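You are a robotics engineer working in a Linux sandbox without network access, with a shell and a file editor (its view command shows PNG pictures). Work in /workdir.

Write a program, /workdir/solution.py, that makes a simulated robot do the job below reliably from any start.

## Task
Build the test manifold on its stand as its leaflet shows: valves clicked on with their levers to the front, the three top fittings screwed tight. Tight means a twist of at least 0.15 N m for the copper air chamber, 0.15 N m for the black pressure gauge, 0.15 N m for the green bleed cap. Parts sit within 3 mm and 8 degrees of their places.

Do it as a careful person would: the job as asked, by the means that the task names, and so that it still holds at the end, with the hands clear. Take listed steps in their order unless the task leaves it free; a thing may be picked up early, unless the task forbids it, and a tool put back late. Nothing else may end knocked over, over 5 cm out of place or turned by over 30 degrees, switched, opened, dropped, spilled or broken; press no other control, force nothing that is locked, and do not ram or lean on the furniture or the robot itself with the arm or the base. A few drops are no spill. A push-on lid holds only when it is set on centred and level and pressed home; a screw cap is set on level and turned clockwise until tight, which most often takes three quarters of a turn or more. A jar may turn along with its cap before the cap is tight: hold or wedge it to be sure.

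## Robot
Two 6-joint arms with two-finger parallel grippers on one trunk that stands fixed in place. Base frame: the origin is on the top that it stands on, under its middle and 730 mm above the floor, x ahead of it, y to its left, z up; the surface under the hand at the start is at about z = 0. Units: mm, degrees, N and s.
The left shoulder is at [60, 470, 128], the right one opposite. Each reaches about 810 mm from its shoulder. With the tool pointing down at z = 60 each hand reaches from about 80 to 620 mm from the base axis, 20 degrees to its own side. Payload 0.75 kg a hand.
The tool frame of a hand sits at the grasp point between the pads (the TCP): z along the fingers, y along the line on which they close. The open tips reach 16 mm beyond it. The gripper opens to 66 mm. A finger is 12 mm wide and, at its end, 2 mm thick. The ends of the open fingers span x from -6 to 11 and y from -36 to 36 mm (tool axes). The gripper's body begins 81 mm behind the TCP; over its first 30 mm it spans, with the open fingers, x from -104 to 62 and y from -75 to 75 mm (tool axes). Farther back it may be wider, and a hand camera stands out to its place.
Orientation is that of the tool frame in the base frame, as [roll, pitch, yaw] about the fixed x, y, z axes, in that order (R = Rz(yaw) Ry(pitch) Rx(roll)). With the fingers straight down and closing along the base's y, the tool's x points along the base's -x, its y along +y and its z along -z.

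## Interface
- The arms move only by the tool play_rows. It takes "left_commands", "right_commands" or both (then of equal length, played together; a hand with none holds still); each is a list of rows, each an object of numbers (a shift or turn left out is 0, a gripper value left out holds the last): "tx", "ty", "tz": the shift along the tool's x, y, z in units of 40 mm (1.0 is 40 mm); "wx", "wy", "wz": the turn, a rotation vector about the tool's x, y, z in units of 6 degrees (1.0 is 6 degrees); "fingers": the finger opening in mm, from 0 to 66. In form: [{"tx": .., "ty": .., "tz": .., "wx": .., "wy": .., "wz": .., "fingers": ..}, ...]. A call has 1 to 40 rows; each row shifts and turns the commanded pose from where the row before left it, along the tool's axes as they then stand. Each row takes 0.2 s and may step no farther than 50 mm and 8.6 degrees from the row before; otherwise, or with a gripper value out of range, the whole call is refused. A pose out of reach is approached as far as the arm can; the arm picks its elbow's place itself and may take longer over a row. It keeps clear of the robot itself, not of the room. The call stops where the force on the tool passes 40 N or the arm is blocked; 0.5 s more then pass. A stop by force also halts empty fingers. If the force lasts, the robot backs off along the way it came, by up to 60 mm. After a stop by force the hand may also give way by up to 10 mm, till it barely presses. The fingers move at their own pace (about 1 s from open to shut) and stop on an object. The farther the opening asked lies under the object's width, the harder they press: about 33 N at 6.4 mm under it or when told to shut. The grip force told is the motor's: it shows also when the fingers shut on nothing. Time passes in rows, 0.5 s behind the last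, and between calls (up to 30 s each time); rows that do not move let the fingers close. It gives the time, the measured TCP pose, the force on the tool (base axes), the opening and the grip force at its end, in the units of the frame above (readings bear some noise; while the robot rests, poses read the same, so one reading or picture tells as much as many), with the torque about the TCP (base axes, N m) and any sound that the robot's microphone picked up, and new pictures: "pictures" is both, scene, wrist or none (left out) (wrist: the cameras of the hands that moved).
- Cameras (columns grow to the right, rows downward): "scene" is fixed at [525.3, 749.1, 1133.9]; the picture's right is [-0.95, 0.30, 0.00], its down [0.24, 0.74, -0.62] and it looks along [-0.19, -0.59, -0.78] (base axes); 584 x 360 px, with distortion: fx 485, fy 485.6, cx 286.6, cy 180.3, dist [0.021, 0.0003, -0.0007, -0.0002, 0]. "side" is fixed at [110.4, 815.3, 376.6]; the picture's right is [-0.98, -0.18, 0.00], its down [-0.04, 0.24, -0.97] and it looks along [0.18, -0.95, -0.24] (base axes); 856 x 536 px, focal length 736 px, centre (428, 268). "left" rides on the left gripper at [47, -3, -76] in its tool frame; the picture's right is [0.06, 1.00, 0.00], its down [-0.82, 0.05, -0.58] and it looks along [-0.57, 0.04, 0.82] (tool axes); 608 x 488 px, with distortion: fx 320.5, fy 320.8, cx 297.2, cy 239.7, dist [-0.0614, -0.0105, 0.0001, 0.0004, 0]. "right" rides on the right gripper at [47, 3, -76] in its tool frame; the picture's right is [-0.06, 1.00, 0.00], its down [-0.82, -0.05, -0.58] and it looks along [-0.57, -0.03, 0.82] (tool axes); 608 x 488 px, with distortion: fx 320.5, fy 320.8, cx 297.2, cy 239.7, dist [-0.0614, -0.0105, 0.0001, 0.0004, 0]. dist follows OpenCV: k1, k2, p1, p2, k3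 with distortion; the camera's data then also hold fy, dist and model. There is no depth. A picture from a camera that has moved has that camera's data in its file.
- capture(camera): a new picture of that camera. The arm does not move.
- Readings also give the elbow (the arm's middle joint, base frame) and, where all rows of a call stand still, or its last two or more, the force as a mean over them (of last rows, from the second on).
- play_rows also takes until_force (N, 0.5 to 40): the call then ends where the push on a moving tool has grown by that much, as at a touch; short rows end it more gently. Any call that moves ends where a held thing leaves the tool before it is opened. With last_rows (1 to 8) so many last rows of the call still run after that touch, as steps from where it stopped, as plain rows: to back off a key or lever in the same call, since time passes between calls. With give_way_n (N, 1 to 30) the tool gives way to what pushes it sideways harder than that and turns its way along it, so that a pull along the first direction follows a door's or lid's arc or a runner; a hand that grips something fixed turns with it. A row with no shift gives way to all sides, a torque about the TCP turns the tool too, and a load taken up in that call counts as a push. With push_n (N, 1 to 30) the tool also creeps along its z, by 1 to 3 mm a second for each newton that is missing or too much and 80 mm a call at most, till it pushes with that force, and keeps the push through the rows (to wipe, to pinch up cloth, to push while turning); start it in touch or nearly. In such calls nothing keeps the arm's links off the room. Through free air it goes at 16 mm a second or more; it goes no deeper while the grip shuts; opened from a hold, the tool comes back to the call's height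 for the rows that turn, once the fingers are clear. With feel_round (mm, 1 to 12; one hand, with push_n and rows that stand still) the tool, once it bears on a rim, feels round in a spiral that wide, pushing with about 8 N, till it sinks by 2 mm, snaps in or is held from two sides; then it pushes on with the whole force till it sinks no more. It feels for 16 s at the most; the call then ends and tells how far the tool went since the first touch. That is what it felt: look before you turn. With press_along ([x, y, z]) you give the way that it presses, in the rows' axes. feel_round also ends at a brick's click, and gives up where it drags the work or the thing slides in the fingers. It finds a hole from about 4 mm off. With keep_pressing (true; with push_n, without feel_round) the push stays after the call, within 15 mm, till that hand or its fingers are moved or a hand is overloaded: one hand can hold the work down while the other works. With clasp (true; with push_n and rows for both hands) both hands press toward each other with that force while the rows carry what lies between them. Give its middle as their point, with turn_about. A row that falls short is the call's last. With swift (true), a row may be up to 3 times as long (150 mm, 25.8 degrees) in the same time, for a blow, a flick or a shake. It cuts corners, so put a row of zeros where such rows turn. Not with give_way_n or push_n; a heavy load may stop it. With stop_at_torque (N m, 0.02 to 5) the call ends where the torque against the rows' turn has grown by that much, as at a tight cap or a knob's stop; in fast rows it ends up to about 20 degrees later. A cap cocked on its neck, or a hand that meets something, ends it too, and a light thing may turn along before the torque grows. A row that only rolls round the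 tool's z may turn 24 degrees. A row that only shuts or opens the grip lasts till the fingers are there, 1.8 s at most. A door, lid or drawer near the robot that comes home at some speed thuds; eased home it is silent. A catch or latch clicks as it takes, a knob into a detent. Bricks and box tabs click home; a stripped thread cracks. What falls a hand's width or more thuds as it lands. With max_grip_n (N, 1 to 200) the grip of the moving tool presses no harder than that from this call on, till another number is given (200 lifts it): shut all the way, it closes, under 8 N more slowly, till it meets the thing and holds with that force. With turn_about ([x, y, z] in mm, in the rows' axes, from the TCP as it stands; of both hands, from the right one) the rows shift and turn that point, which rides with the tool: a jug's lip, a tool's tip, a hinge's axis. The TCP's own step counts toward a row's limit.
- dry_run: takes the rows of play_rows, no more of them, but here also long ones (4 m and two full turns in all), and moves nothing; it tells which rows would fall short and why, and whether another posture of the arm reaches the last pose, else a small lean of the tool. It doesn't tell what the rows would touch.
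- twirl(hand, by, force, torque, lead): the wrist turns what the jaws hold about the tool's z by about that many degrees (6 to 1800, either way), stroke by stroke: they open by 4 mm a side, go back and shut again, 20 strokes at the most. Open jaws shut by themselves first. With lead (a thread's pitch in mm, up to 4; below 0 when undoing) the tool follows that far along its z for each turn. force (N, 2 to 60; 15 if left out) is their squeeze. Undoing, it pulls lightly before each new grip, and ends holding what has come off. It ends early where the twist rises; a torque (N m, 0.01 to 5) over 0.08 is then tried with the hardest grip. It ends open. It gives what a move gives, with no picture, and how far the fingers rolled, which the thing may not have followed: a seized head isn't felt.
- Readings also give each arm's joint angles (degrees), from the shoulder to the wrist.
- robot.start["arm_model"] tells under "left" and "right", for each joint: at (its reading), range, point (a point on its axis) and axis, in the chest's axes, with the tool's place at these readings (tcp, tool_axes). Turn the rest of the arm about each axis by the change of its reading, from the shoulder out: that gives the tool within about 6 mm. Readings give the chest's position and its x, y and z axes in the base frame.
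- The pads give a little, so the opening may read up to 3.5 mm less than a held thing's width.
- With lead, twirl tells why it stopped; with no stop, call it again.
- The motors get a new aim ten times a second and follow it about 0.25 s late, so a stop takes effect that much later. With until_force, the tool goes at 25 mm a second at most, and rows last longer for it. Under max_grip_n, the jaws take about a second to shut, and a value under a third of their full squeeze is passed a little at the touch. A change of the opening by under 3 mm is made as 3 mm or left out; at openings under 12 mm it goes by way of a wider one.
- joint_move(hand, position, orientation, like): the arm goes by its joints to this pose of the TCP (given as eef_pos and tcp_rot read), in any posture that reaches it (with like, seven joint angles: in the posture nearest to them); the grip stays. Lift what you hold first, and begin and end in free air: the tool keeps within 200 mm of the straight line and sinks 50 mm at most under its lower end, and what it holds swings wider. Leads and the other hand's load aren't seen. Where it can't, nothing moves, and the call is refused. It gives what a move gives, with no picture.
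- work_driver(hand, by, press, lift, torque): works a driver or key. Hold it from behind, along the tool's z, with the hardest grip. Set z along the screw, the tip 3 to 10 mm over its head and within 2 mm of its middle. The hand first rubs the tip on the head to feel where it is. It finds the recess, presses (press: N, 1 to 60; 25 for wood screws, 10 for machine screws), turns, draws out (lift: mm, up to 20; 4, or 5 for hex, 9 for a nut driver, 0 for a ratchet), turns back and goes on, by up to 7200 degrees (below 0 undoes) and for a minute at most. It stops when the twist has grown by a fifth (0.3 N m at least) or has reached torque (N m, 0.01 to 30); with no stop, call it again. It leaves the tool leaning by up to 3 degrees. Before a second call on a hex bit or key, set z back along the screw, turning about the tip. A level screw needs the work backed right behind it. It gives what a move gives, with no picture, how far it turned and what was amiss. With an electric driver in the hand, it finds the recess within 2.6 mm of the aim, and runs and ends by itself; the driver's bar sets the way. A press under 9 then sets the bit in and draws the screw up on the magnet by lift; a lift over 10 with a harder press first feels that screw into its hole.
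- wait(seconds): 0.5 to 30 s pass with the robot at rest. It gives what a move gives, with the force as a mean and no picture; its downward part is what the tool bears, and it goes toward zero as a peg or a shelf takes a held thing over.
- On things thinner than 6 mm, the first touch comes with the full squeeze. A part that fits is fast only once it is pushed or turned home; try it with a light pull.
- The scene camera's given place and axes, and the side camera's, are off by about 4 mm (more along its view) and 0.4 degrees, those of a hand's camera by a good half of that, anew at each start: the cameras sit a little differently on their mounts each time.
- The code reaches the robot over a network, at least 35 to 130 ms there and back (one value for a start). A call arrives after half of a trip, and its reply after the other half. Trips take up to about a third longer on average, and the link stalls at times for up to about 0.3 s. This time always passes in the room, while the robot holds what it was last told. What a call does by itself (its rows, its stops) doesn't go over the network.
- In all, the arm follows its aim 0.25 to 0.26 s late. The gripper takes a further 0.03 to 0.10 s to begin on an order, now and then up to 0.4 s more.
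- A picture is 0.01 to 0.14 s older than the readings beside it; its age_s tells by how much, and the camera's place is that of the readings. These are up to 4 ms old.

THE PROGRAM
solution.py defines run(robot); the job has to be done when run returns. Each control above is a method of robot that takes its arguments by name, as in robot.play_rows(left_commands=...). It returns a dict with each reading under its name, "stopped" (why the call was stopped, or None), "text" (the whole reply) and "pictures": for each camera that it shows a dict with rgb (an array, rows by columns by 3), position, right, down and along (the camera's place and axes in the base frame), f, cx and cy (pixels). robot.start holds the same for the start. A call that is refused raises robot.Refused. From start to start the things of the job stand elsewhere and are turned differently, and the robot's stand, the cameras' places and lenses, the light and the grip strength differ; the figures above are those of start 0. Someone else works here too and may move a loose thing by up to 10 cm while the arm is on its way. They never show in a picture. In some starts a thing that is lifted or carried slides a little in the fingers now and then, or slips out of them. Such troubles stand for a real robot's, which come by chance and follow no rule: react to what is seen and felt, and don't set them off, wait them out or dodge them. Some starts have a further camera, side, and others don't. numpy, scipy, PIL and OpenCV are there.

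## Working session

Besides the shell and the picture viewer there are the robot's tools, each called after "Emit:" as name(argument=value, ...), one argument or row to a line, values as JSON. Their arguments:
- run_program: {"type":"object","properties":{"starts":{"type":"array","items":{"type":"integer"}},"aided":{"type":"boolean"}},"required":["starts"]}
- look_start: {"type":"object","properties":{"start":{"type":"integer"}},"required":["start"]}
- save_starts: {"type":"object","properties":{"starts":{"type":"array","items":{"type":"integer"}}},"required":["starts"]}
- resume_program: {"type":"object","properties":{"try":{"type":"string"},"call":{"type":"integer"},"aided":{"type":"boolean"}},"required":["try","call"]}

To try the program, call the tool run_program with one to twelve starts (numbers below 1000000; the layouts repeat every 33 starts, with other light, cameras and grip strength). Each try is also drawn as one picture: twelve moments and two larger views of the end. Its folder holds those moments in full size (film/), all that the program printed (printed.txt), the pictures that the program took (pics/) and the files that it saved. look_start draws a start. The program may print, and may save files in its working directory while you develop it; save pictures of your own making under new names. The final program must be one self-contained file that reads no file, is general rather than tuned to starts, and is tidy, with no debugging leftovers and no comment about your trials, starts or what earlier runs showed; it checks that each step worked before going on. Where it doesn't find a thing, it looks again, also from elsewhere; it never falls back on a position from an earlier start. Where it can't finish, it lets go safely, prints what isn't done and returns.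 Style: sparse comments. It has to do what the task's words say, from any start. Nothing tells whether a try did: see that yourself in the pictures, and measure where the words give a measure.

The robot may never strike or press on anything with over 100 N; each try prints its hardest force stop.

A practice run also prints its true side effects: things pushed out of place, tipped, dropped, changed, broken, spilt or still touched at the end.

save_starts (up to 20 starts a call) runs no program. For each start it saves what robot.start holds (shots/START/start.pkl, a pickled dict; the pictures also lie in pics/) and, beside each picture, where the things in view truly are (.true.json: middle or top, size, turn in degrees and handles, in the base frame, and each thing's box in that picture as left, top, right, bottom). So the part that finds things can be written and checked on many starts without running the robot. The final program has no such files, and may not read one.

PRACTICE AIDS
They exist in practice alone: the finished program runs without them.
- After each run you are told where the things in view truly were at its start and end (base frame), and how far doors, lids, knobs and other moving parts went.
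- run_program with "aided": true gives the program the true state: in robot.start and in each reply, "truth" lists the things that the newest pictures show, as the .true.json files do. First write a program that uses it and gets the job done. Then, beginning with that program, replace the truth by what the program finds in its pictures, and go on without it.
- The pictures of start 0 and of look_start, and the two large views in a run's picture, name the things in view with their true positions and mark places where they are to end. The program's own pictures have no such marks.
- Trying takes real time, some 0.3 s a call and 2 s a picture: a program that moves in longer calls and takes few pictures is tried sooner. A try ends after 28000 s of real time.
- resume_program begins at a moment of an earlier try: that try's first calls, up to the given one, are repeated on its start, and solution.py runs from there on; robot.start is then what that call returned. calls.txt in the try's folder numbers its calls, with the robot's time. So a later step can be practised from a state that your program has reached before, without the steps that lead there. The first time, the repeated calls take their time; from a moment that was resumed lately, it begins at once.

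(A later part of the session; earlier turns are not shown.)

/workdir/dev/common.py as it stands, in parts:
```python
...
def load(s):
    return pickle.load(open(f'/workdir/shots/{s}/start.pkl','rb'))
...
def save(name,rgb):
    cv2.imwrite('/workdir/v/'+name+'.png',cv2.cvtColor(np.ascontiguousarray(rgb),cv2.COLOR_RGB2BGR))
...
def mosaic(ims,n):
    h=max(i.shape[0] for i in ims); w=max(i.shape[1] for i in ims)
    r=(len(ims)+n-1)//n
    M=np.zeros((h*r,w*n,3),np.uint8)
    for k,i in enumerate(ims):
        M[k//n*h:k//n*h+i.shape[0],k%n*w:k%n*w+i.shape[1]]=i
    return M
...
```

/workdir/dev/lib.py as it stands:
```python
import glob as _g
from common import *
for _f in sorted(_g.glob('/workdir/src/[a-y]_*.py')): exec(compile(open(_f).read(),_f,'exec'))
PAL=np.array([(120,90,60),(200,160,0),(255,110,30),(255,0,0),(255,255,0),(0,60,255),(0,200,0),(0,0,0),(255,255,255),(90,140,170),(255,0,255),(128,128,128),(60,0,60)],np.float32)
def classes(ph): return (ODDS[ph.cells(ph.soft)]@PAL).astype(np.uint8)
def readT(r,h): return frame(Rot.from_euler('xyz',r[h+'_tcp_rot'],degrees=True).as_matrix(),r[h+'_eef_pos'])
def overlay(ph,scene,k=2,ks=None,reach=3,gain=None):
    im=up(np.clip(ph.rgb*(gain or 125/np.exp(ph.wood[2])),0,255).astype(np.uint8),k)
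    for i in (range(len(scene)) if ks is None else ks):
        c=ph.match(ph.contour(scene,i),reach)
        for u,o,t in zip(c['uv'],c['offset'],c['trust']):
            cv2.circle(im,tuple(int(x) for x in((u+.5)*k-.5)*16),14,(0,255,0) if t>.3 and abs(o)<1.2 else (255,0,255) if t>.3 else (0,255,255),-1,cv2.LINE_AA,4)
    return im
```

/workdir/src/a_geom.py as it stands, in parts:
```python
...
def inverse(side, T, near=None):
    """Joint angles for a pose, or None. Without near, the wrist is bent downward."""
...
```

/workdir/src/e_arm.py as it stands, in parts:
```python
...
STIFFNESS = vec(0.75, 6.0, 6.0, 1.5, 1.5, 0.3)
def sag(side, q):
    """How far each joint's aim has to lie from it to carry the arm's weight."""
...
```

Emit:
run_program(
  starts=[0,4,7,12,13,14,19,22,24,26,27,31],
)

```text
start 0: the program ran to its end; ended at 43 s after 20 calls; force stops 0; side effects: none; picture: runs/009_start0/film.png
truly, at the start (base frame, mm): copper pipe middle [498.0, 239.0, 62.0], turned -81.0 degrees; copper pipe middle [443.0, 230.0, 62.0], turned -81.0 degrees; copper pipe middle [388.0, 221.0, 62.0], turned -81.0 degrees; foam pipe sleeve middle [174.0, 25.0, 27.0], turned 79.0 degrees; foam pipe sleeve middle [325.0, 137.0, 39.0], turned 22.0 degrees; brass header middle [332.0, -225.0, 44.0], turned 87.0 degrees; red shut-off valve middle [381.0, 143.0, 26.0], turned -135.0 degrees; yellow shut-off valve middle [174.0, 132.0, 14.0], turned -6.0 degrees; blue shut-off valve middle [495.0, 155.0, 47.0], turned -81.0 degrees; copper air chamber middle [561.0, -380.0, 14.0], turned 143.0 degrees; black pressure gauge middle [430.0, -406.0, 19.0], turned 121.0 degrees; green bleed cap middle [186.0, -380.0, 14.0], turned 79.0 degrees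; pipe peg board middle [391.0, 181.0, 15.0], turned -81.0 degrees; fittings peg board middle [333.0, -322.0, 11.0], turned -79.0 degrees; blue touch-up pot middle [355.0, 375.0, 24.0], turned -90.0 degrees; owners label middle [470.0, 385.0, 75.0], turned -90.0 degrees
truly, at the end (base frame, mm): copper pipe middle [498.0, 239.0, 62.0], turned -81.0 degrees; copper pipe middle [443.0, 230.0, 62.0], turned -81.0 degrees; copper pipe middle [388.0, 221.0, 62.0], turned -81.0 degrees; foam pipe sleeve middle [174.0, 25.0, 27.0], turned 79.0 degrees; foam pipe sleeve middle [325.0, 137.0, 39.0], turned 22.0 degrees; brass header middle [332.0, -225.0, 44.0], turned 87.0 degrees; red shut-off valve middle [381.0, 143.0, 26.0], turned -135.0 degrees; yellow shut-off valve middle [174.0, 132.0, 14.0], turned -6.0 degrees; blue shut-off valve middle [495.0, 155.0, 47.0], turned -81.0 degrees; copper air chamber middle [561.0, -380.0, 14.0], turned 143.0 degrees; black pressure gauge middle [430.0, -406.0, 19.0], turned 121.0 degrees; green bleed cap middle [186.0, -380.0, 14.0], turned 79.0 degrees; pipe peg board middle [391.0, 181.0, 15.0], turned -81.0 degrees; fittings peg board middle [333.0, -322.0, 11.0], turned -79.0 degrees; owners label middle [470.0, 385.0, 75.0], turned -90.0 degrees; blue touch-up pot middle [355.0, 375.0, 24.0], turned -90.0 degrees

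start 4: the program ran to its end; ended at 44 s after 20 calls; force stops 0; side effects: none; picture: runs/009_start4/film.png
truly, at the start (base frame, mm): copper pipe middle [487.0, 110.0, 62.0], turned -86.0 degrees; copper pipe middle [431.0, 105.0, 62.0], turned -86.0 degrees; copper pipe middle [376.0, 101.0, 62.0], turned -86.0 degrees; foam pipe sleeve middle [176.0, -192.0, 27.0], turned -20.0 degrees; foam pipe sleeve middle [450.0, -142.0, 16.0], turned -94.0 degrees; brass header middle [408.0, -454.0, 44.0], turned -178.0 degrees; red shut-off valve middle [402.0, 21.0, 47.0], turned -86.0 degrees; yellow shut-off valve middle [207.0, 29.0, 19.0], turned 137.0 degrees; blue shut-off valve middle [477.0, 27.0, 47.0], turned -86.0 degrees; copper air chamber middle [265.0, -261.0, 14.0], turned -19.0 degrees; black pressure gauge middle [242.0, -198.0, 19.0], turned -123.0 degrees; green bleed cap middle [439.0, -210.0, 14.0], turned 101.0 degrees; pipe peg board middle [376.0, 61.0, 15.0], turned -86.0 degrees; fittings peg board middle [348.0, -445.0, 11.0], turned -82.0 degrees; blue touch-up pot middle [355.0, 275.0, 24.0], turned -90.0 degrees; owners label middle [470.0, 285.0, 75.0], turned -90.0 degrees
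truly, at the end (base frame, mm): copper pipe middle [487.0, 110.0, 62.0], turned -86.0 degrees; copper pipe middle [431.0, 105.0, 62.0], turned -86.0 degrees; copper pipe middle [376.0, 101.0, 62.0], turned -86.0 degrees; foam pipe sleeve middle [176.0, -192.0, 27.0], turned -20.0 degrees; foam pipe sleeve middle [450.0, -142.0, 16.0], turned -94.0 degrees; brass header middle [408.0, -454.0, 44.0], turned -178.0 degrees; red shut-off valve middle [402.0, 21.0, 47.0], turned -86.0 degrees; yellow shut-off valve middle [207.0, 29.0, 19.0], turned 137.0 degrees; blue shut-off valve middle [477.0, 27.0, 47.0], turned -86.0 degrees; copper air chamber middle [265.0, -261.0, 14.0], turned -19.0 degrees; black pressure gauge middle [242.0, -198.0, 19.0], turned -123.0 degrees; green bleed cap middle [439.0, -210.0, 14.0], turned 101.0 degrees; owners label middle [470.0, 285.0, 75.0], turned -90.0 degrees; blue touch-up pot middle [355.0, 275.0, 24.0], turned -90.0 degrees; fittings peg board middle [348.0, -445.0, 11.0], turned -82.0 degrees; red key box middle [260.0, 275.0, 15.0], turned -87.0 degrees

start 7: the program ran to its end; ended at 43 s after 20 calls; force stops 0; side effects: none; picture: runs/009_start7/film.png
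truly, at the start (base frame, mm): copper pipe middle [497.0, 213.0, 62.0], turned -79.0 degrees; copper pipe middle [442.0, 202.0, 62.0], turned -79.0 degrees; copper pipe middle [387.0, 191.0, 62.0], turned -79.0 degrees; foam pipe sleeve middle [221.0, -83.0, 27.0], turned -138.0 degrees; foam pipe sleeve middle [487.0, -39.0, 27.0], turned 78.0 degrees; brass header middle [318.0, -235.0, 44.0], turned -157.0 degrees; red shut-off valve middle [423.0, 114.0, 47.0], turned -79.0 degrees; yellow shut-off valve middle [145.0, 104.0, 14.0], turned 176.0 degrees; blue shut-off valve middle [496.0, 129.0, 47.0], turned -79.0 degrees; copper air chamber middle [454.0, -441.0, 19.0], turned -16.0 degrees; black pressure gauge middle [536.0, -400.0, 19.0], turned -109.0 degrees; green bleed cap middle [526.0, -299.0, 14.0], turned -47.0 degrees; pipe peg board middle [391.0, 151.0, 15.0], turned -79.0 degrees; fittings peg board middle [368.0, -340.0, 11.0], turned -89.0 degrees; blue touch-up pot middle [355.0, 375.0, 24.0], turned -90.0 degrees; leaflet middle [664.0, -90.0, 133.0], turned -90.0 degrees
truly, at the end (base frame, mm): copper pipe middle [497.0, 213.0, 62.0], turned -79.0 degrees; copper pipe middle [442.0, 202.0, 62.0], turned -79.0 degrees; copper pipe middle [387.0, 191.0, 62.0], turned -79.0 degrees; foam pipe sleeve middle [221.0, -83.0, 27.0], turned -138.0 degrees; foam pipe sleeve middle [487.0, -39.0, 27.0], turned 78.0 degrees; brass header middle [318.0, -235.0, 44.0], turned -157.0 degrees; red shut-off valve middle [423.0, 114.0, 47.0], turned -79.0 degrees; yellow shut-off valve middle [145.0, 104.0, 14.0], turned 176.0 degrees; blue shut-off valve middle [496.0, 129.0, 47.0], turned -79.0 degrees; copper air chamber middle [454.0, -441.0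, 19.0], turned -16.0 degrees; black pressure gauge middle [536.0, -400.0, 19.0], turned -109.0 degrees; green bleed cap middle [526.0, -299.0, 14.0], turned -47.0 degrees; pipe peg board middle [391.0, 151.0, 15.0], turned -79.0 degrees; fittings peg board middle [368.0, -340.0, 11.0], turned -89.0 degrees; blue touch-up pot middle [355.0, 375.0, 24.0], turned -90.0 degrees; owners label middle [470.0, 385.0, 75.0], turned -90.0 degrees

start 12: the program ran to its end; ended at 44 s after 20 calls; force stops 0; side effects: none; picture: runs/009_start12/film.png
truly, at the start (base frame, mm): copper pipe middle [442.0, 232.0, 62.0], turned -90.0 degrees; copper pipe middle [386.0, 233.0, 62.0], turned -90.0 degrees; copper pipe middle [330.0, 233.0, 62.0], turned -90.0 degrees; foam pipe sleeve middle [454.0, 21.0, 27.0], turned 138.0 degrees; foam pipe sleeve middle [181.0, -88.0, 27.0], turned -67.0 degrees; brass header middle [389.0, -231.0, 23.0], turned -128.0 degrees; red shut-off valve middle [350.0, 151.0, 47.0], turned -90.0 degrees; yellow shut-off valve middle [120.0, 99.0, 14.0], turned 113.0 degrees; blue shut-off valve middle [390.0, 154.0, 26.0], turned 139.0 degrees; copper air chamber middle [193.0, -210.0, 14.0], turned 4.0 degrees; black pressure gauge middle [335.0, -381.0, 31.0], turned -15.0 degrees; green bleed cap middle [473.0, -103.0, 14.0], turned -128.0 degrees; pipe peg board middle [327.0, 193.0, 15.0], turned -90.0 degrees; fittings peg board middle [320.0, -326.0, 11.0], turned -90.0 degrees; owners label middle [420.0, 385.0, 75.0], turned -90.0 degrees; blue touch-up pot middle [305.0, 375.0, 24.0], turned -90.0 degrees
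truly, at the end (base frame, mm): copper pipe middle [442.0, 232.0, 62.0], turned -90.0 degrees; copper pipe middle [386.0, 233.0, 62.0], turned -90.0 degrees; copper pipe middle [330.0, 233.0, 62.0], turned -90.0 degrees; foam pipe sleeve middle [454.0, 21.0, 27.0], turned 138.0 degrees; foam pipe sleeve middle [181.0, -88.0, 27.0], turned -67.0 degrees; brass header middle [389.0, -231.0, 23.0], turned -128.0 degrees; red shut-off valve middle [350.0, 151.0, 47.0], turned -90.0 degrees; yellow shut-off valve middle [120.0, 99.0, 14.0], turned 113.0 degrees; blue shut-off valve middle [390.0, 154.0, 26.0], turned 139.0 degrees; copper air chamber middle [193.0, -210.0, 14.0], turned 4.0 degrees; black pressure gauge middle [335.0, -381.0, 31.0], turned -15.0 degrees; green bleed cap middle [473.0, -103.0, 14.0], turned -128.0 degrees; pipe peg board middle [327.0, 193.0, 15.0], turned -90.0 degrees; owners label middle [420.0, 385.0, 75.0], turned -90.0 degrees; fittings peg board middle [320.0, -326.0, 11.0], turned -90.0 degrees; blue touch-up pot middle [305.0, 375.0, 24.0], turned -90.0 degrees

start 13: the program ran to its end; ended at 44 s after 20 calls; force stops 0; side effects: none; picture: runs/009_start13/film.png
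truly, at the start (base frame, mm): copper pipe middle [474.0, 198.0, 62.0], turned -88.0 degrees; copper pipe middle [418.0, 196.0, 62.0], turned -88.0 degrees; copper pipe middle [362.0, 194.0, 62.0], turned -88.0 degrees; foam pipe sleeve middle [289.0, 273.0, 27.0], turned 140.0 degrees; foam pipe sleeve middle [165.0, -58.0, 27.0], turned 157.0 degrees; brass header middle [204.0, -287.0, 39.0], turned 179.0 degrees; red shut-off valve middle [337.0, 118.0, 26.0], turned -157.0 degrees; yellow shut-off valve middle [147.0, 114.0, 14.0], turned 125.0 degrees; blue shut-off valve middle [461.0, 115.0, 47.0], turned -88.0 degrees; copper air chamber middle [411.0, -229.0, 18.0], turned 65.0 degrees; black pressure gauge middle [227.0, -427.0, 25.0], turned -49.0 degrees; green bleed cap middle [354.0, -121.0, 26.0], turned -87.0 degrees; pipe peg board middle [360.0, 153.0, 15.0], turned -88.0 degrees; owners label middle [470.0, 385.0, 75.0], turned -90.0 degrees; blue touch-up pot middle [355.0, 375.0, 24.0], turned -90.0 degrees; red key box middle [260.0, 375.0, 15.0], turned -87.0 degrees
truly, at the end (base frame, mm): copper pipe middle [474.0, 198.0, 62.0], turned -88.0 degrees; copper pipe middle [418.0, 196.0, 62.0], turned -88.0 degrees; copper pipe middle [362.0, 194.0, 62.0], turned -88.0 degrees; foam pipe sleeve middle [289.0, 273.0, 27.0], turned 140.0 degrees; foam pipe sleeve middle [165.0, -58.0, 27.0], turned 157.0 degrees; brass header middle [204.0, -287.0, 39.0], turned 179.0 degrees; red shut-off valve middle [337.0, 118.0, 26.0], turned -157.0 degrees; yellow shut-off valve middle [147.0, 114.0, 14.0], turned 125.0 degrees; blue shut-off valve middle [461.0, 115.0, 47.0], turned -88.0 degrees; copper air chamber middle [411.0, -229.0, 18.0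], turned 65.0 degrees; black pressure gauge middle [227.0, -427.0, 25.0], turned -49.0 degrees; green bleed cap middle [354.0, -121.0, 26.0], turned -87.0 degrees; pipe peg board middle [360.0, 153.0, 15.0], turned -88.0 degrees; owners label middle [470.0, 385.0, 75.0], turned -90.0 degrees; blue touch-up pot middle [355.0, 375.0, 24.0], turned -90.0 degrees; fittings peg board middle [389.0, -329.0, 11.0], turned -87.0 degrees

start 14: the program ran to its end; ended at 44 s after 20 calls; force stops 0; side effects: none; picture: runs/009_start14/film.png
truly, at the start (base frame, mm): copper pipe middle [476.0, 149.0, 62.0], turned -98.0 degrees; copper pipe middle [420.0, 157.0, 62.0], turned -98.0 degrees; copper pipe middle [365.0, 165.0, 62.0], turned -98.0 degrees; foam pipe sleeve middle [430.0, 259.0, 27.0], turned 11.0 degrees; foam pipe sleeve middle [189.0, 143.0, 27.0], turned -117.0 degrees; brass header middle [258.0, -326.0, 44.0], turned 52.0 degrees; red shut-off valve middle [373.0, 81.0, 47.0], turned -98.0 degrees; yellow shut-off valve middle [310.0, 99.0, 26.0], turned 96.0 degrees; blue shut-off valve middle [448.0, 70.0, 47.0], turned -98.0 degrees; copper air chamber middle [232.0, -110.0, 14.0], turned -70.0 degrees; black pressure gauge middle [420.0, -147.0, 21.0], turned 144.0 degrees; green bleed cap middle [534.0, -212.0, 14.0], turned 145.0 degrees; pipe peg board middle [356.0, 126.0, 15.0], turned -98.0 degrees; owners label middle [470.0, 385.0, 75.0], turned -90.0 degrees; blue touch-up pot middle [355.0, 375.0, 24.0], turned -90.0 degrees; red key box middle [260.0, 375.0, 15.0], turned -87.0 degrees
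truly, at the end (base frame, mm): copper pipe middle [476.0, 149.0, 62.0], turned -98.0 degrees; copper pipe middle [420.0, 157.0, 62.0], turned -98.0 degrees; copper pipe middle [365.0, 165.0, 62.0], turned -98.0 degrees; foam pipe sleeve middle [430.0, 259.0, 27.0], turned 11.0 degrees; foam pipe sleeve middle [189.0, 143.0, 27.0], turned -117.0 degrees; brass header middle [258.0, -326.0, 44.0], turned 52.0 degrees; red shut-off valve middle [373.0, 81.0, 47.0], turned -98.0 degrees; yellow shut-off valve middle [310.0, 99.0, 26.0], turned 96.0 degrees; blue shut-off valve middle [448.0, 70.0, 47.0], turned -98.0 degrees; copper air chamber middle [232.0, -110.0, 14.0], turned -70.0 degrees; black pressure gauge middle [420.0, -147.0, 21.0], turned 144.0 degrees; green bleed cap middle [534.0, -212.0, 14.0], turned 145.0 degrees; pipe peg board middle [356.0, 126.0, 15.0], turned -98.0 degrees; fittings peg board middle [396.0, -368.0, 11.0], turned -94.0 degrees; blue touch-up pot middle [355.0, 375.0, 24.0], turned -90.0 degrees; owners label middle [470.0, 385.0, 75.0], turned -90.0 degrees

start 19: the program ran to its end; ended at 44 s after 20 calls; force stops 0; side effects: none; picture: runs/009_start19/film.png
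truly, at the start (base frame, mm): copper pipe middle [520.0, 203.0, 62.0], turned -91.0 degrees; copper pipe middle [464.0, 204.0, 62.0], turned -91.0 degrees; copper pipe middle [408.0, 205.0, 62.0], turned -91.0 degrees; foam pipe sleeve middle [187.0, 165.0, 27.0], turned -84.0 degrees; foam pipe sleeve middle [348.0, -123.0, 39.0], turned 105.0 degrees; brass header middle [200.0, -261.0, 32.0], turned -156.0 degrees; red shut-off valve middle [326.0, 139.0, 28.0], turned 162.0 degrees; yellow shut-off valve middle [234.0, 117.0, 14.0], turned -168.0 degrees; blue shut-off valve middle [503.0, 122.0, 47.0], turned -91.0 degrees; copper air chamber middle [448.0, -100.0, 14.0], turned 166.0 degrees; black pressure gauge middle [528.0, -360.0, 31.0], turned -76.0 degrees; green bleed cap middle [336.0, -57.0, 26.0], turned 29.0 degrees; blue touch-up pot middle [355.0, 375.0, 24.0], turned -90.0 degrees; owners label middle [470.0, 385.0, 75.0], turned -90.0 degrees; pipe peg board middle [405.0, 165.0, 15.0], turned -91.0 degrees; red key box middle [260.0, 375.0, 15.0], turned -87.0 degrees
truly, at the end (base frame, mm): copper pipe middle [520.0, 203.0, 62.0], turned -91.0 degrees; copper pipe middle [464.0, 204.0, 62.0], turned -91.0 degrees; copper pipe middle [408.0, 205.0, 62.0], turned -91.0 degrees; foam pipe sleeve middle [187.0, 165.0, 27.0], turned -84.0 degrees; foam pipe sleeve middle [348.0, -123.0, 39.0], turned 105.0 degrees; brass header middle [200.0, -261.0, 32.0], turned -156.0 degrees; red shut-off valve middle [326.0, 139.0, 28.0], turned 162.0 degrees; yellow shut-off valve middle [234.0, 117.0, 14.0], turned -168.0 degrees; blue shut-off valve middle [503.0, 122.0, 47.0], turned -91.0 degrees; copper air chamber middle [448.0, -100.0,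 14.0], turned 166.0 degrees; black pressure gauge middle [528.0, -360.0, 31.0], turned -76.0 degrees; green bleed cap middle [336.0, -57.0, 26.0], turned 29.0 degrees; pipe peg board middle [405.0, 165.0, 15.0], turned -91.0 degrees; fittings peg board middle [397.0, -384.0, 11.0], turned -92.0 degrees; blue touch-up pot middle [355.0, 375.0, 24.0], turned -90.0 degrees; owners label middle [470.0, 385.0, 75.0], turned -90.0 degrees

start 22: the program ran to its end; ended at 44 s after 20 calls; force stops 0; side effects: none; picture: runs/009_start22/film.png
truly, at the start (base frame, mm): copper pipe middle [507.0, 216.0, 62.0], turned -99.0 degrees; copper pipe middle [452.0, 224.0, 62.0], turned -99.0 degrees; copper pipe middle [397.0, 233.0, 62.0], turned -99.0 degrees; foam pipe sleeve middle [215.0, 34.0, 27.0], turned 76.0 degrees; foam pipe sleeve middle [158.0, 201.0, 27.0], turned 165.0 degrees; brass header middle [277.0, -240.0, 24.0], turned -35.0 degrees; red shut-off valve middle [370.0, 170.0, 26.0], turned 111.0 degrees; yellow shut-off valve middle [190.0, 91.0, 14.0], turned -12.0 degrees; blue shut-off valve middle [479.0, 137.0, 47.0], turned -99.0 degrees; copper air chamber middle [390.0, -119.0, 26.0], turned 160.0 degrees; black pressure gauge middle [497.0, -352.0, 31.0], turned 163.0 degrees; green bleed cap middle [181.0, -104.0, 14.0], turned 90.0 degrees; pipe peg board middle [388.0, 194.0, 15.0], turned -99.0 degrees; blue touch-up pot middle [355.0, 375.0, 24.0], turned -90.0 degrees; red key box middle [260.0, 375.0, 15.0], turned -87.0 degrees; owners label middle [470.0, 385.0, 75.0], turned -90.0 degrees
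truly, at the end (base frame, mm): copper pipe middle [507.0, 216.0, 62.0], turned -99.0 degrees; copper pipe middle [452.0, 224.0, 62.0], turned -99.0 degrees; copper pipe middle [397.0, 233.0, 62.0], turned -99.0 degrees; foam pipe sleeve middle [215.0, 34.0, 27.0], turned 76.0 degrees; foam pipe sleeve middle [158.0, 201.0, 27.0], turned 165.0 degrees; brass header middle [277.0, -240.0, 24.0], turned -35.0 degrees; red shut-off valve middle [370.0, 170.0, 26.0], turned 111.0 degrees; yellow shut-off valve middle [190.0, 91.0, 14.0], turned -12.0 degrees; blue shut-off valve middle [479.0, 137.0, 47.0], turned -99.0 degrees; copper air chamber middle [390.0, -119.0, 26.0], turned 160.0 degrees; black pressure gauge middle [497.0, -352.0, 31.0], turned 163.0 degrees; green bleed cap middle [181.0, -104.0, 14.0], turned 90.0 degrees; pipe peg board middle [388.0, 194.0, 15.0], turned -99.0 degrees; fittings peg board middle [357.0, -333.0, 11.0], turned -96.0 degrees; blue touch-up pot middle [355.0, 375.0, 24.0], turned -90.0 degrees; owners label middle [470.0, 385.0, 75.0], turned -90.0 degrees

start 24: the program ran to its end; ended at 44 s after 20 calls; force stops 0; side effects: none; picture: runs/009_start24/film.png
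truly, at the start (base frame, mm): copper pipe middle [458.0, 163.0, 62.0], turned -109.0 degrees; copper pipe middle [405.0, 181.0, 62.0], turned -109.0 degrees; copper pipe middle [352.0, 199.0, 62.0], turned -109.0 degrees; foam pipe sleeve middle [552.0, 174.0, 27.0], turned 149.0 degrees; foam pipe sleeve middle [250.0, -124.0, 27.0], turned 150.0 degrees; brass header middle [307.0, -442.0, 44.0], turned 83.0 degrees; red shut-off valve middle [279.0, 117.0, 26.0], turned -129.0 degrees; yellow shut-off valve middle [154.0, 150.0, 14.0], turned -30.0 degrees; blue shut-off valve middle [462.0, 57.0, 23.0], turned -49.0 degrees; copper air chamber middle [368.0, -281.0, 13.0], turned 98.0 degrees; black pressure gauge middle [509.0, -372.0, 31.0], turned 173.0 degrees; green bleed cap middle [530.0, -281.0, 15.0], turned -97.0 degrees; pipe peg board middle [337.0, 162.0, 15.0], turned -109.0 degrees; blue touch-up pot middle [355.0, 375.0, 24.0], turned -90.0 degrees; red key box middle [260.0, 375.0, 15.0], turned -87.0 degrees; owners label middle [470.0, 385.0, 75.0], turned -90.0 degrees
truly, at the end (base frame, mm): copper pipe middle [458.0, 163.0, 62.0], turned -109.0 degrees; copper pipe middle [405.0, 181.0, 62.0], turned -109.0 degrees; copper pipe middle [352.0, 199.0, 62.0], turned -109.0 degrees; foam pipe sleeve middle [552.0, 174.0, 27.0], turned 149.0 degrees; foam pipe sleeve middle [250.0, -124.0, 27.0], turned 150.0 degrees; brass header middle [307.0, -442.0, 44.0], turned 83.0 degrees; red shut-off valve middle [279.0, 117.0, 26.0], turned -129.0 degrees; yellow shut-off valve middle [154.0, 150.0, 14.0], turned -30.0 degrees; blue shut-off valve middle [462.0, 57.0, 23.0], turned -49.0 degrees; copper air chamber middle [368.0, -281.0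, 13.0], turned 98.0 degrees; black pressure gauge middle [509.0, -372.0, 31.0], turned 173.0 degrees; green bleed cap middle [530.0, -281.0, 15.0], turned -97.0 degrees; pipe peg board middle [337.0, 162.0, 15.0], turned -109.0 degrees; fittings peg board middle [373.0, -370.0, 11.0], turned -83.0 degrees; blue touch-up pot middle [355.0, 375.0, 24.0], turned -90.0 degrees; owners label middle [470.0, 385.0, 75.0], turned -90.0 degrees

start 26: the program ran to its end; ended at 45 s after 20 calls; force stops 0; side effects: none; picture: runs/009_start26/film.png
truly, at the start (base frame, mm): copper pipe middle [492.0, 215.0, 62.0], turned -92.0 degrees; copper pipe middle [436.0, 217.0, 62.0], turned -92.0 degrees; copper pipe middle [380.0, 219.0, 62.0], turned -92.0 degrees; foam pipe sleeve middle [190.0, 136.0, 27.0], turned -27.0 degrees; foam pipe sleeve middle [288.0, -36.0, 27.0], turned 79.0 degrees; brass header middle [190.0, -157.0, 14.0], turned 67.0 degrees; red shut-off valve middle [397.0, 136.0, 47.0], turned -92.0 degrees; yellow shut-off valve middle [324.0, 148.0, 26.0], turned -40.0 degrees; blue shut-off valve middle [472.0, 133.0, 47.0], turned -92.0 degrees; copper air chamber middle [499.0, -274.0, 25.0], turned 114.0 degrees; black pressure gauge middle [388.0, -113.0, 31.0], turned -7.0 degrees; green bleed cap middle [472.0, -443.0, 14.0], turned 147.0 degrees; pipe peg board middle [375.0, 179.0, 15.0], turned -92.0 degrees; fittings peg board middle [356.0, -312.0, 11.0], turned -86.0 degrees; blue touch-up pot middle [355.0, 375.0, 24.0], turned -90.0 degrees; owners label middle [470.0, 385.0, 75.0], turned -90.0 degrees
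truly, at the end (base frame, mm): copper pipe middle [492.0, 215.0, 62.0], turned -92.0 degrees; copper pipe middle [436.0, 217.0, 62.0], turned -92.0 degrees; copper pipe middle [380.0, 219.0, 62.0], turned -92.0 degrees; foam pipe sleeve middle [190.0, 136.0, 27.0], turned -27.0 degrees; foam pipe sleeve middle [288.0, -36.0, 27.0], turned 79.0 degrees; brass header middle [190.0, -157.0, 14.0], turned 67.0 degrees; red shut-off valve middle [397.0, 136.0, 47.0], turned -92.0 degrees; yellow shut-off valve middle [324.0, 148.0, 26.0], turned -40.0 degrees; blue shut-off valve middle [472.0, 133.0, 47.0], turned -92.0 degrees; copper air chamber middle [499.0, -274.0, 25.0], turned 114.0 degrees; black pressure gauge middle [388.0, -113.0, 31.0], turned -7.0 degrees; green bleed cap middle [472.0, -443.0, 14.0], turned 147.0 degrees; pipe peg board middle [375.0, 179.0, 15.0], turned -92.0 degrees; blue touch-up pot middle [355.0, 375.0, 24.0], turned -90.0 degrees; owners label middle [470.0, 385.0, 75.0], turned -90.0 degrees; fittings peg board middle [356.0, -312.0, 11.0], turned -86.0 degrees

start 27: the program ran to its end; ended at 43 s after 20 calls; force stops 0; side effects: none; picture: runs/009_start27/film.png
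truly, at the start (base frame, mm): copper pipe middle [440.0, 177.0, 62.0], turned -90.0 degrees; copper pipe middle [384.0, 176.0, 62.0], turned -90.0 degrees; copper pipe middle [328.0, 176.0, 62.0], turned -90.0 degrees; foam pipe sleeve middle [196.0, -9.0, 27.0], turned 5.0 degrees; foam pipe sleeve middle [219.0, 250.0, 27.0], turned 12.0 degrees; brass header middle [398.0, -225.0, 32.0], turned -178.0 degrees; red shut-off valve middle [349.0, 94.0, 47.0], turned -90.0 degrees; yellow shut-off valve middle [163.0, 95.0, 20.0], turned 131.0 degrees; blue shut-off valve middle [460.0, 102.0, 27.0], turned -152.0 degrees; copper air chamber middle [240.0, -263.0, 25.0], turned -102.0 degrees; black pressure gauge middle [344.0, -48.0, 31.0], turned 34.0 degrees; green bleed cap middle [335.0, -438.0, 14.0], turned 69.0 degrees; pipe peg board middle [325.0, 136.0, 15.0], turned -90.0 degrees; blue touch-up pot middle [355.0, 375.0, 24.0], turned -90.0 degrees; owners label middle [470.0, 385.0, 75.0], turned -90.0 degrees; red key box middle [260.0, 375.0, 15.0], turned -87.0 degrees
truly, at the end (base frame, mm): copper pipe middle [440.0, 177.0, 62.0], turned -90.0 degrees; copper pipe middle [384.0, 176.0, 62.0], turned -90.0 degrees; copper pipe middle [328.0, 176.0, 62.0], turned -90.0 degrees; foam pipe sleeve middle [196.0, -9.0, 27.0], turned 5.0 degrees; foam pipe sleeve middle [219.0, 250.0, 27.0], turned 12.0 degrees; brass header middle [398.0, -225.0, 32.0], turned -178.0 degrees; red shut-off valve middle [349.0, 94.0, 47.0], turned -90.0 degrees; yellow shut-off valve middle [163.0, 95.0, 20.0], turned 131.0 degrees; blue shut-off valve middle [460.0, 102.0, 27.0], turned -152.0 degrees; copper air chamber middle [240.0, -263.0, 25.0], turned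 -102.0 degrees; black pressure gauge middle [344.0, -48.0, 31.0], turned 34.0 degrees; green bleed cap middle [335.0, -438.0, 14.0], turned 69.0 degrees; pipe peg board middle [325.0, 136.0, 15.0], turned -90.0 degrees; fittings peg board middle [370.0, -325.0, 11.0], turned -90.0 degrees; blue touch-up pot middle [355.0, 375.0, 24.0], turned -90.0 degrees; owners label middle [470.0, 385.0, 75.0], turned -90.0 degrees

start 31: the program ran to its end; ended at 43 s after 20 calls; force stops 0; side effects: none; picture: runs/009_start31/film.png
truly, at the start (base frame, mm): copper pipe middle [399.0, 183.0, 62.0], turned -87.0 degrees; copper pipe middle [343.0, 180.0, 62.0], turned -87.0 degrees; copper pipe middle [287.0, 177.0, 62.0], turned -87.0 degrees; foam pipe sleeve middle [431.0, 14.0, 16.0], turned 14.0 degrees; foam pipe sleeve middle [421.0, 282.0, 27.0], turned -37.0 degrees; brass header middle [212.0, -204.0, 32.0], turned 47.0 degrees; red shut-off valve middle [298.0, 85.0, 26.0], turned -16.0 degrees; yellow shut-off valve middle [115.0, 69.0, 18.0], turned -149.0 degrees; blue shut-off valve middle [386.0, 100.0, 47.0], turned -87.0 degrees; copper air chamber middle [389.0, -151.0, 26.0], turned -76.0 degrees; black pressure gauge middle [267.0, -461.0, 19.0], turned -112.0 degrees; green bleed cap middle [492.0, -87.0, 14.0], turned -16.0 degrees; pipe peg board middle [286.0, 137.0, 15.0], turned -87.0 degrees; blue touch-up pot middle [355.0, 375.0, 24.0], turned -90.0 degrees; owners label middle [470.0, 385.0, 75.0], turned -90.0 degrees; red key box middle [260.0, 375.0, 15.0], turned -87.0 degrees
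truly, at the end (base frame, mm): copper pipe middle [399.0, 183.0, 62.0], turned -87.0 degrees; copper pipe middle [343.0, 180.0, 62.0], turned -87.0 degrees; copper pipe middle [287.0, 177.0, 62.0], turned -87.0 degrees; foam pipe sleeve middle [431.0, 14.0, 16.0], turned 14.0 degrees; foam pipe sleeve middle [421.0, 282.0, 27.0], turned -37.0 degrees; brass header middle [212.0, -204.0, 32.0], turned 47.0 degrees; red shut-off valve middle [298.0, 85.0, 26.0], turned -16.0 degrees; yellow shut-off valve middle [115.0, 69.0, 18.0], turned -149.0 degrees; blue shut-off valve middle [386.0, 100.0, 47.0], turned -87.0 degrees; copper air chamber middle [389.0, -151.0, 26.0], turned -76.0 degrees; black pressure gauge middle [267.0, -461.0, 19.0], turned -112.0 degrees; green bleed cap middle [492.0, -87.0, 14.0], turned -16.0 degrees; pipe peg board middle [286.0, 137.0, 15.0], turned -87.0 degrees; blue touch-up pot middle [355.0, 375.0, 24.0], turned -90.0 degrees; owners label middle [470.0, 385.0, 75.0], turned -90.0 degrees; fittings peg board middle [354.0, -307.0, 11.0], turned -85.0 degrees
```

```bash
cd /workdir; ls runs; cat runs/009*/printed.txt | head -20; du -sh runs; df -h /workdir | tail -1
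```

```text
003_start0
004_start22
005_start10
005_start23
005_start28
006_start23
007_start23
008_start10
009_start0
009_start12
009_start13
009_start14
009_start19
009_start22
009_start24
009_start26
009_start27
009_start31
009_start4
009_start7
774M	runs
/dev/vda        252G  2.5G   79G   3% /
```

```bash
cd /workdir/dev
cat > t.py <<'EOF'
from lib import *
SS=[0,4,7,12,13,14,19,22,24,26,27,31]
A=[]
for s in SS:
    st,L=pickle.load(open(f'../runs/009_start{s}/log.pkl','rb'))
    for h,q0,aim,r in L:
        q=inverse(h,readT(r,h));A.append((aim-q,sag(h,q)*STIFFNESS,np.tanh((q-q0)/.5),np.ones(6)))
    if s==22: save('a',mosaic([cv2.resize(L[i][3]['pictures'][L[i][0]]['rgb'],None,fx=.8,fy=.8,interpolation=cv2.INTER_AREA) for i in (0,2,5,6,10,11,12,13,14)],3))
A=np.array(A)
for j in range(6):
    M=A[:,1:,j];c=np.linalg.lstsq(M,A[:,0,j],rcond=None)[0];r=(A[:,0,j]-M@c).reshape(12,18)
    print(j,'1/k,dead,const',c.round(3),'res',r.std().round(2),'per start',r.mean(1).round(2),'by step',r.std(0)[[0,3,6,9]])
EOF
python t.py
```

```text
0 1/k,dead,const [0.   0.28 0.04] res 0.21 per start [ 0.03 -0.07  0.03 -0.02 -0.01 -0.07 -0.01  0.01 -0.    0.06  0.01  0.04] by step [0.18 0.1  0.26 0.21]
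1 1/k,dead,const [0.16 0.54 0.01] res 0.28 per start [-0.02  0.03  0.02  0.04 -0.1   0.05  0.05  0.06 -0.13 -0.03  0.05 -0.03] by step [0.22 0.16 0.14 0.2 ]
2 1/k,dead,const [0.51 0.49 1.15] res 0.39 per start [-0.01 -0.07  0.02  0.07  0.08 -0.11 -0.08 -0.09  0.17  0.07 -0.06  0.02] by step [0.33 0.26 0.21 0.22]
3 1/k,dead,const [1.01 0.09 0.  ] res 0.13 per start [-0.01  0.03 -0.09  0.02  0.    0.05  0.04 -0.02  0.01 -0.02 -0.01 -0.01] by step [0.09 0.13 0.09 0.11]
4 1/k,dead,const [0.25 0.07 0.02] res 0.27 per start [ 0.01  0.03  0.02 -0.1  -0.01  0.04  0.05  0.04 -0.07 -0.06  0.02  0.03] by step [0.27 0.18 0.22 0.14]
5 1/k,dead,const [-198.78    0.31    0.06] res 0.22 per start [ 0.06 -0.03  0.06 -0.02  0.01 -0.05 -0.05  0.03 -0.04  0.08 -0.03 -0.01] by step [0.26 0.14 0.23 0.27]
```

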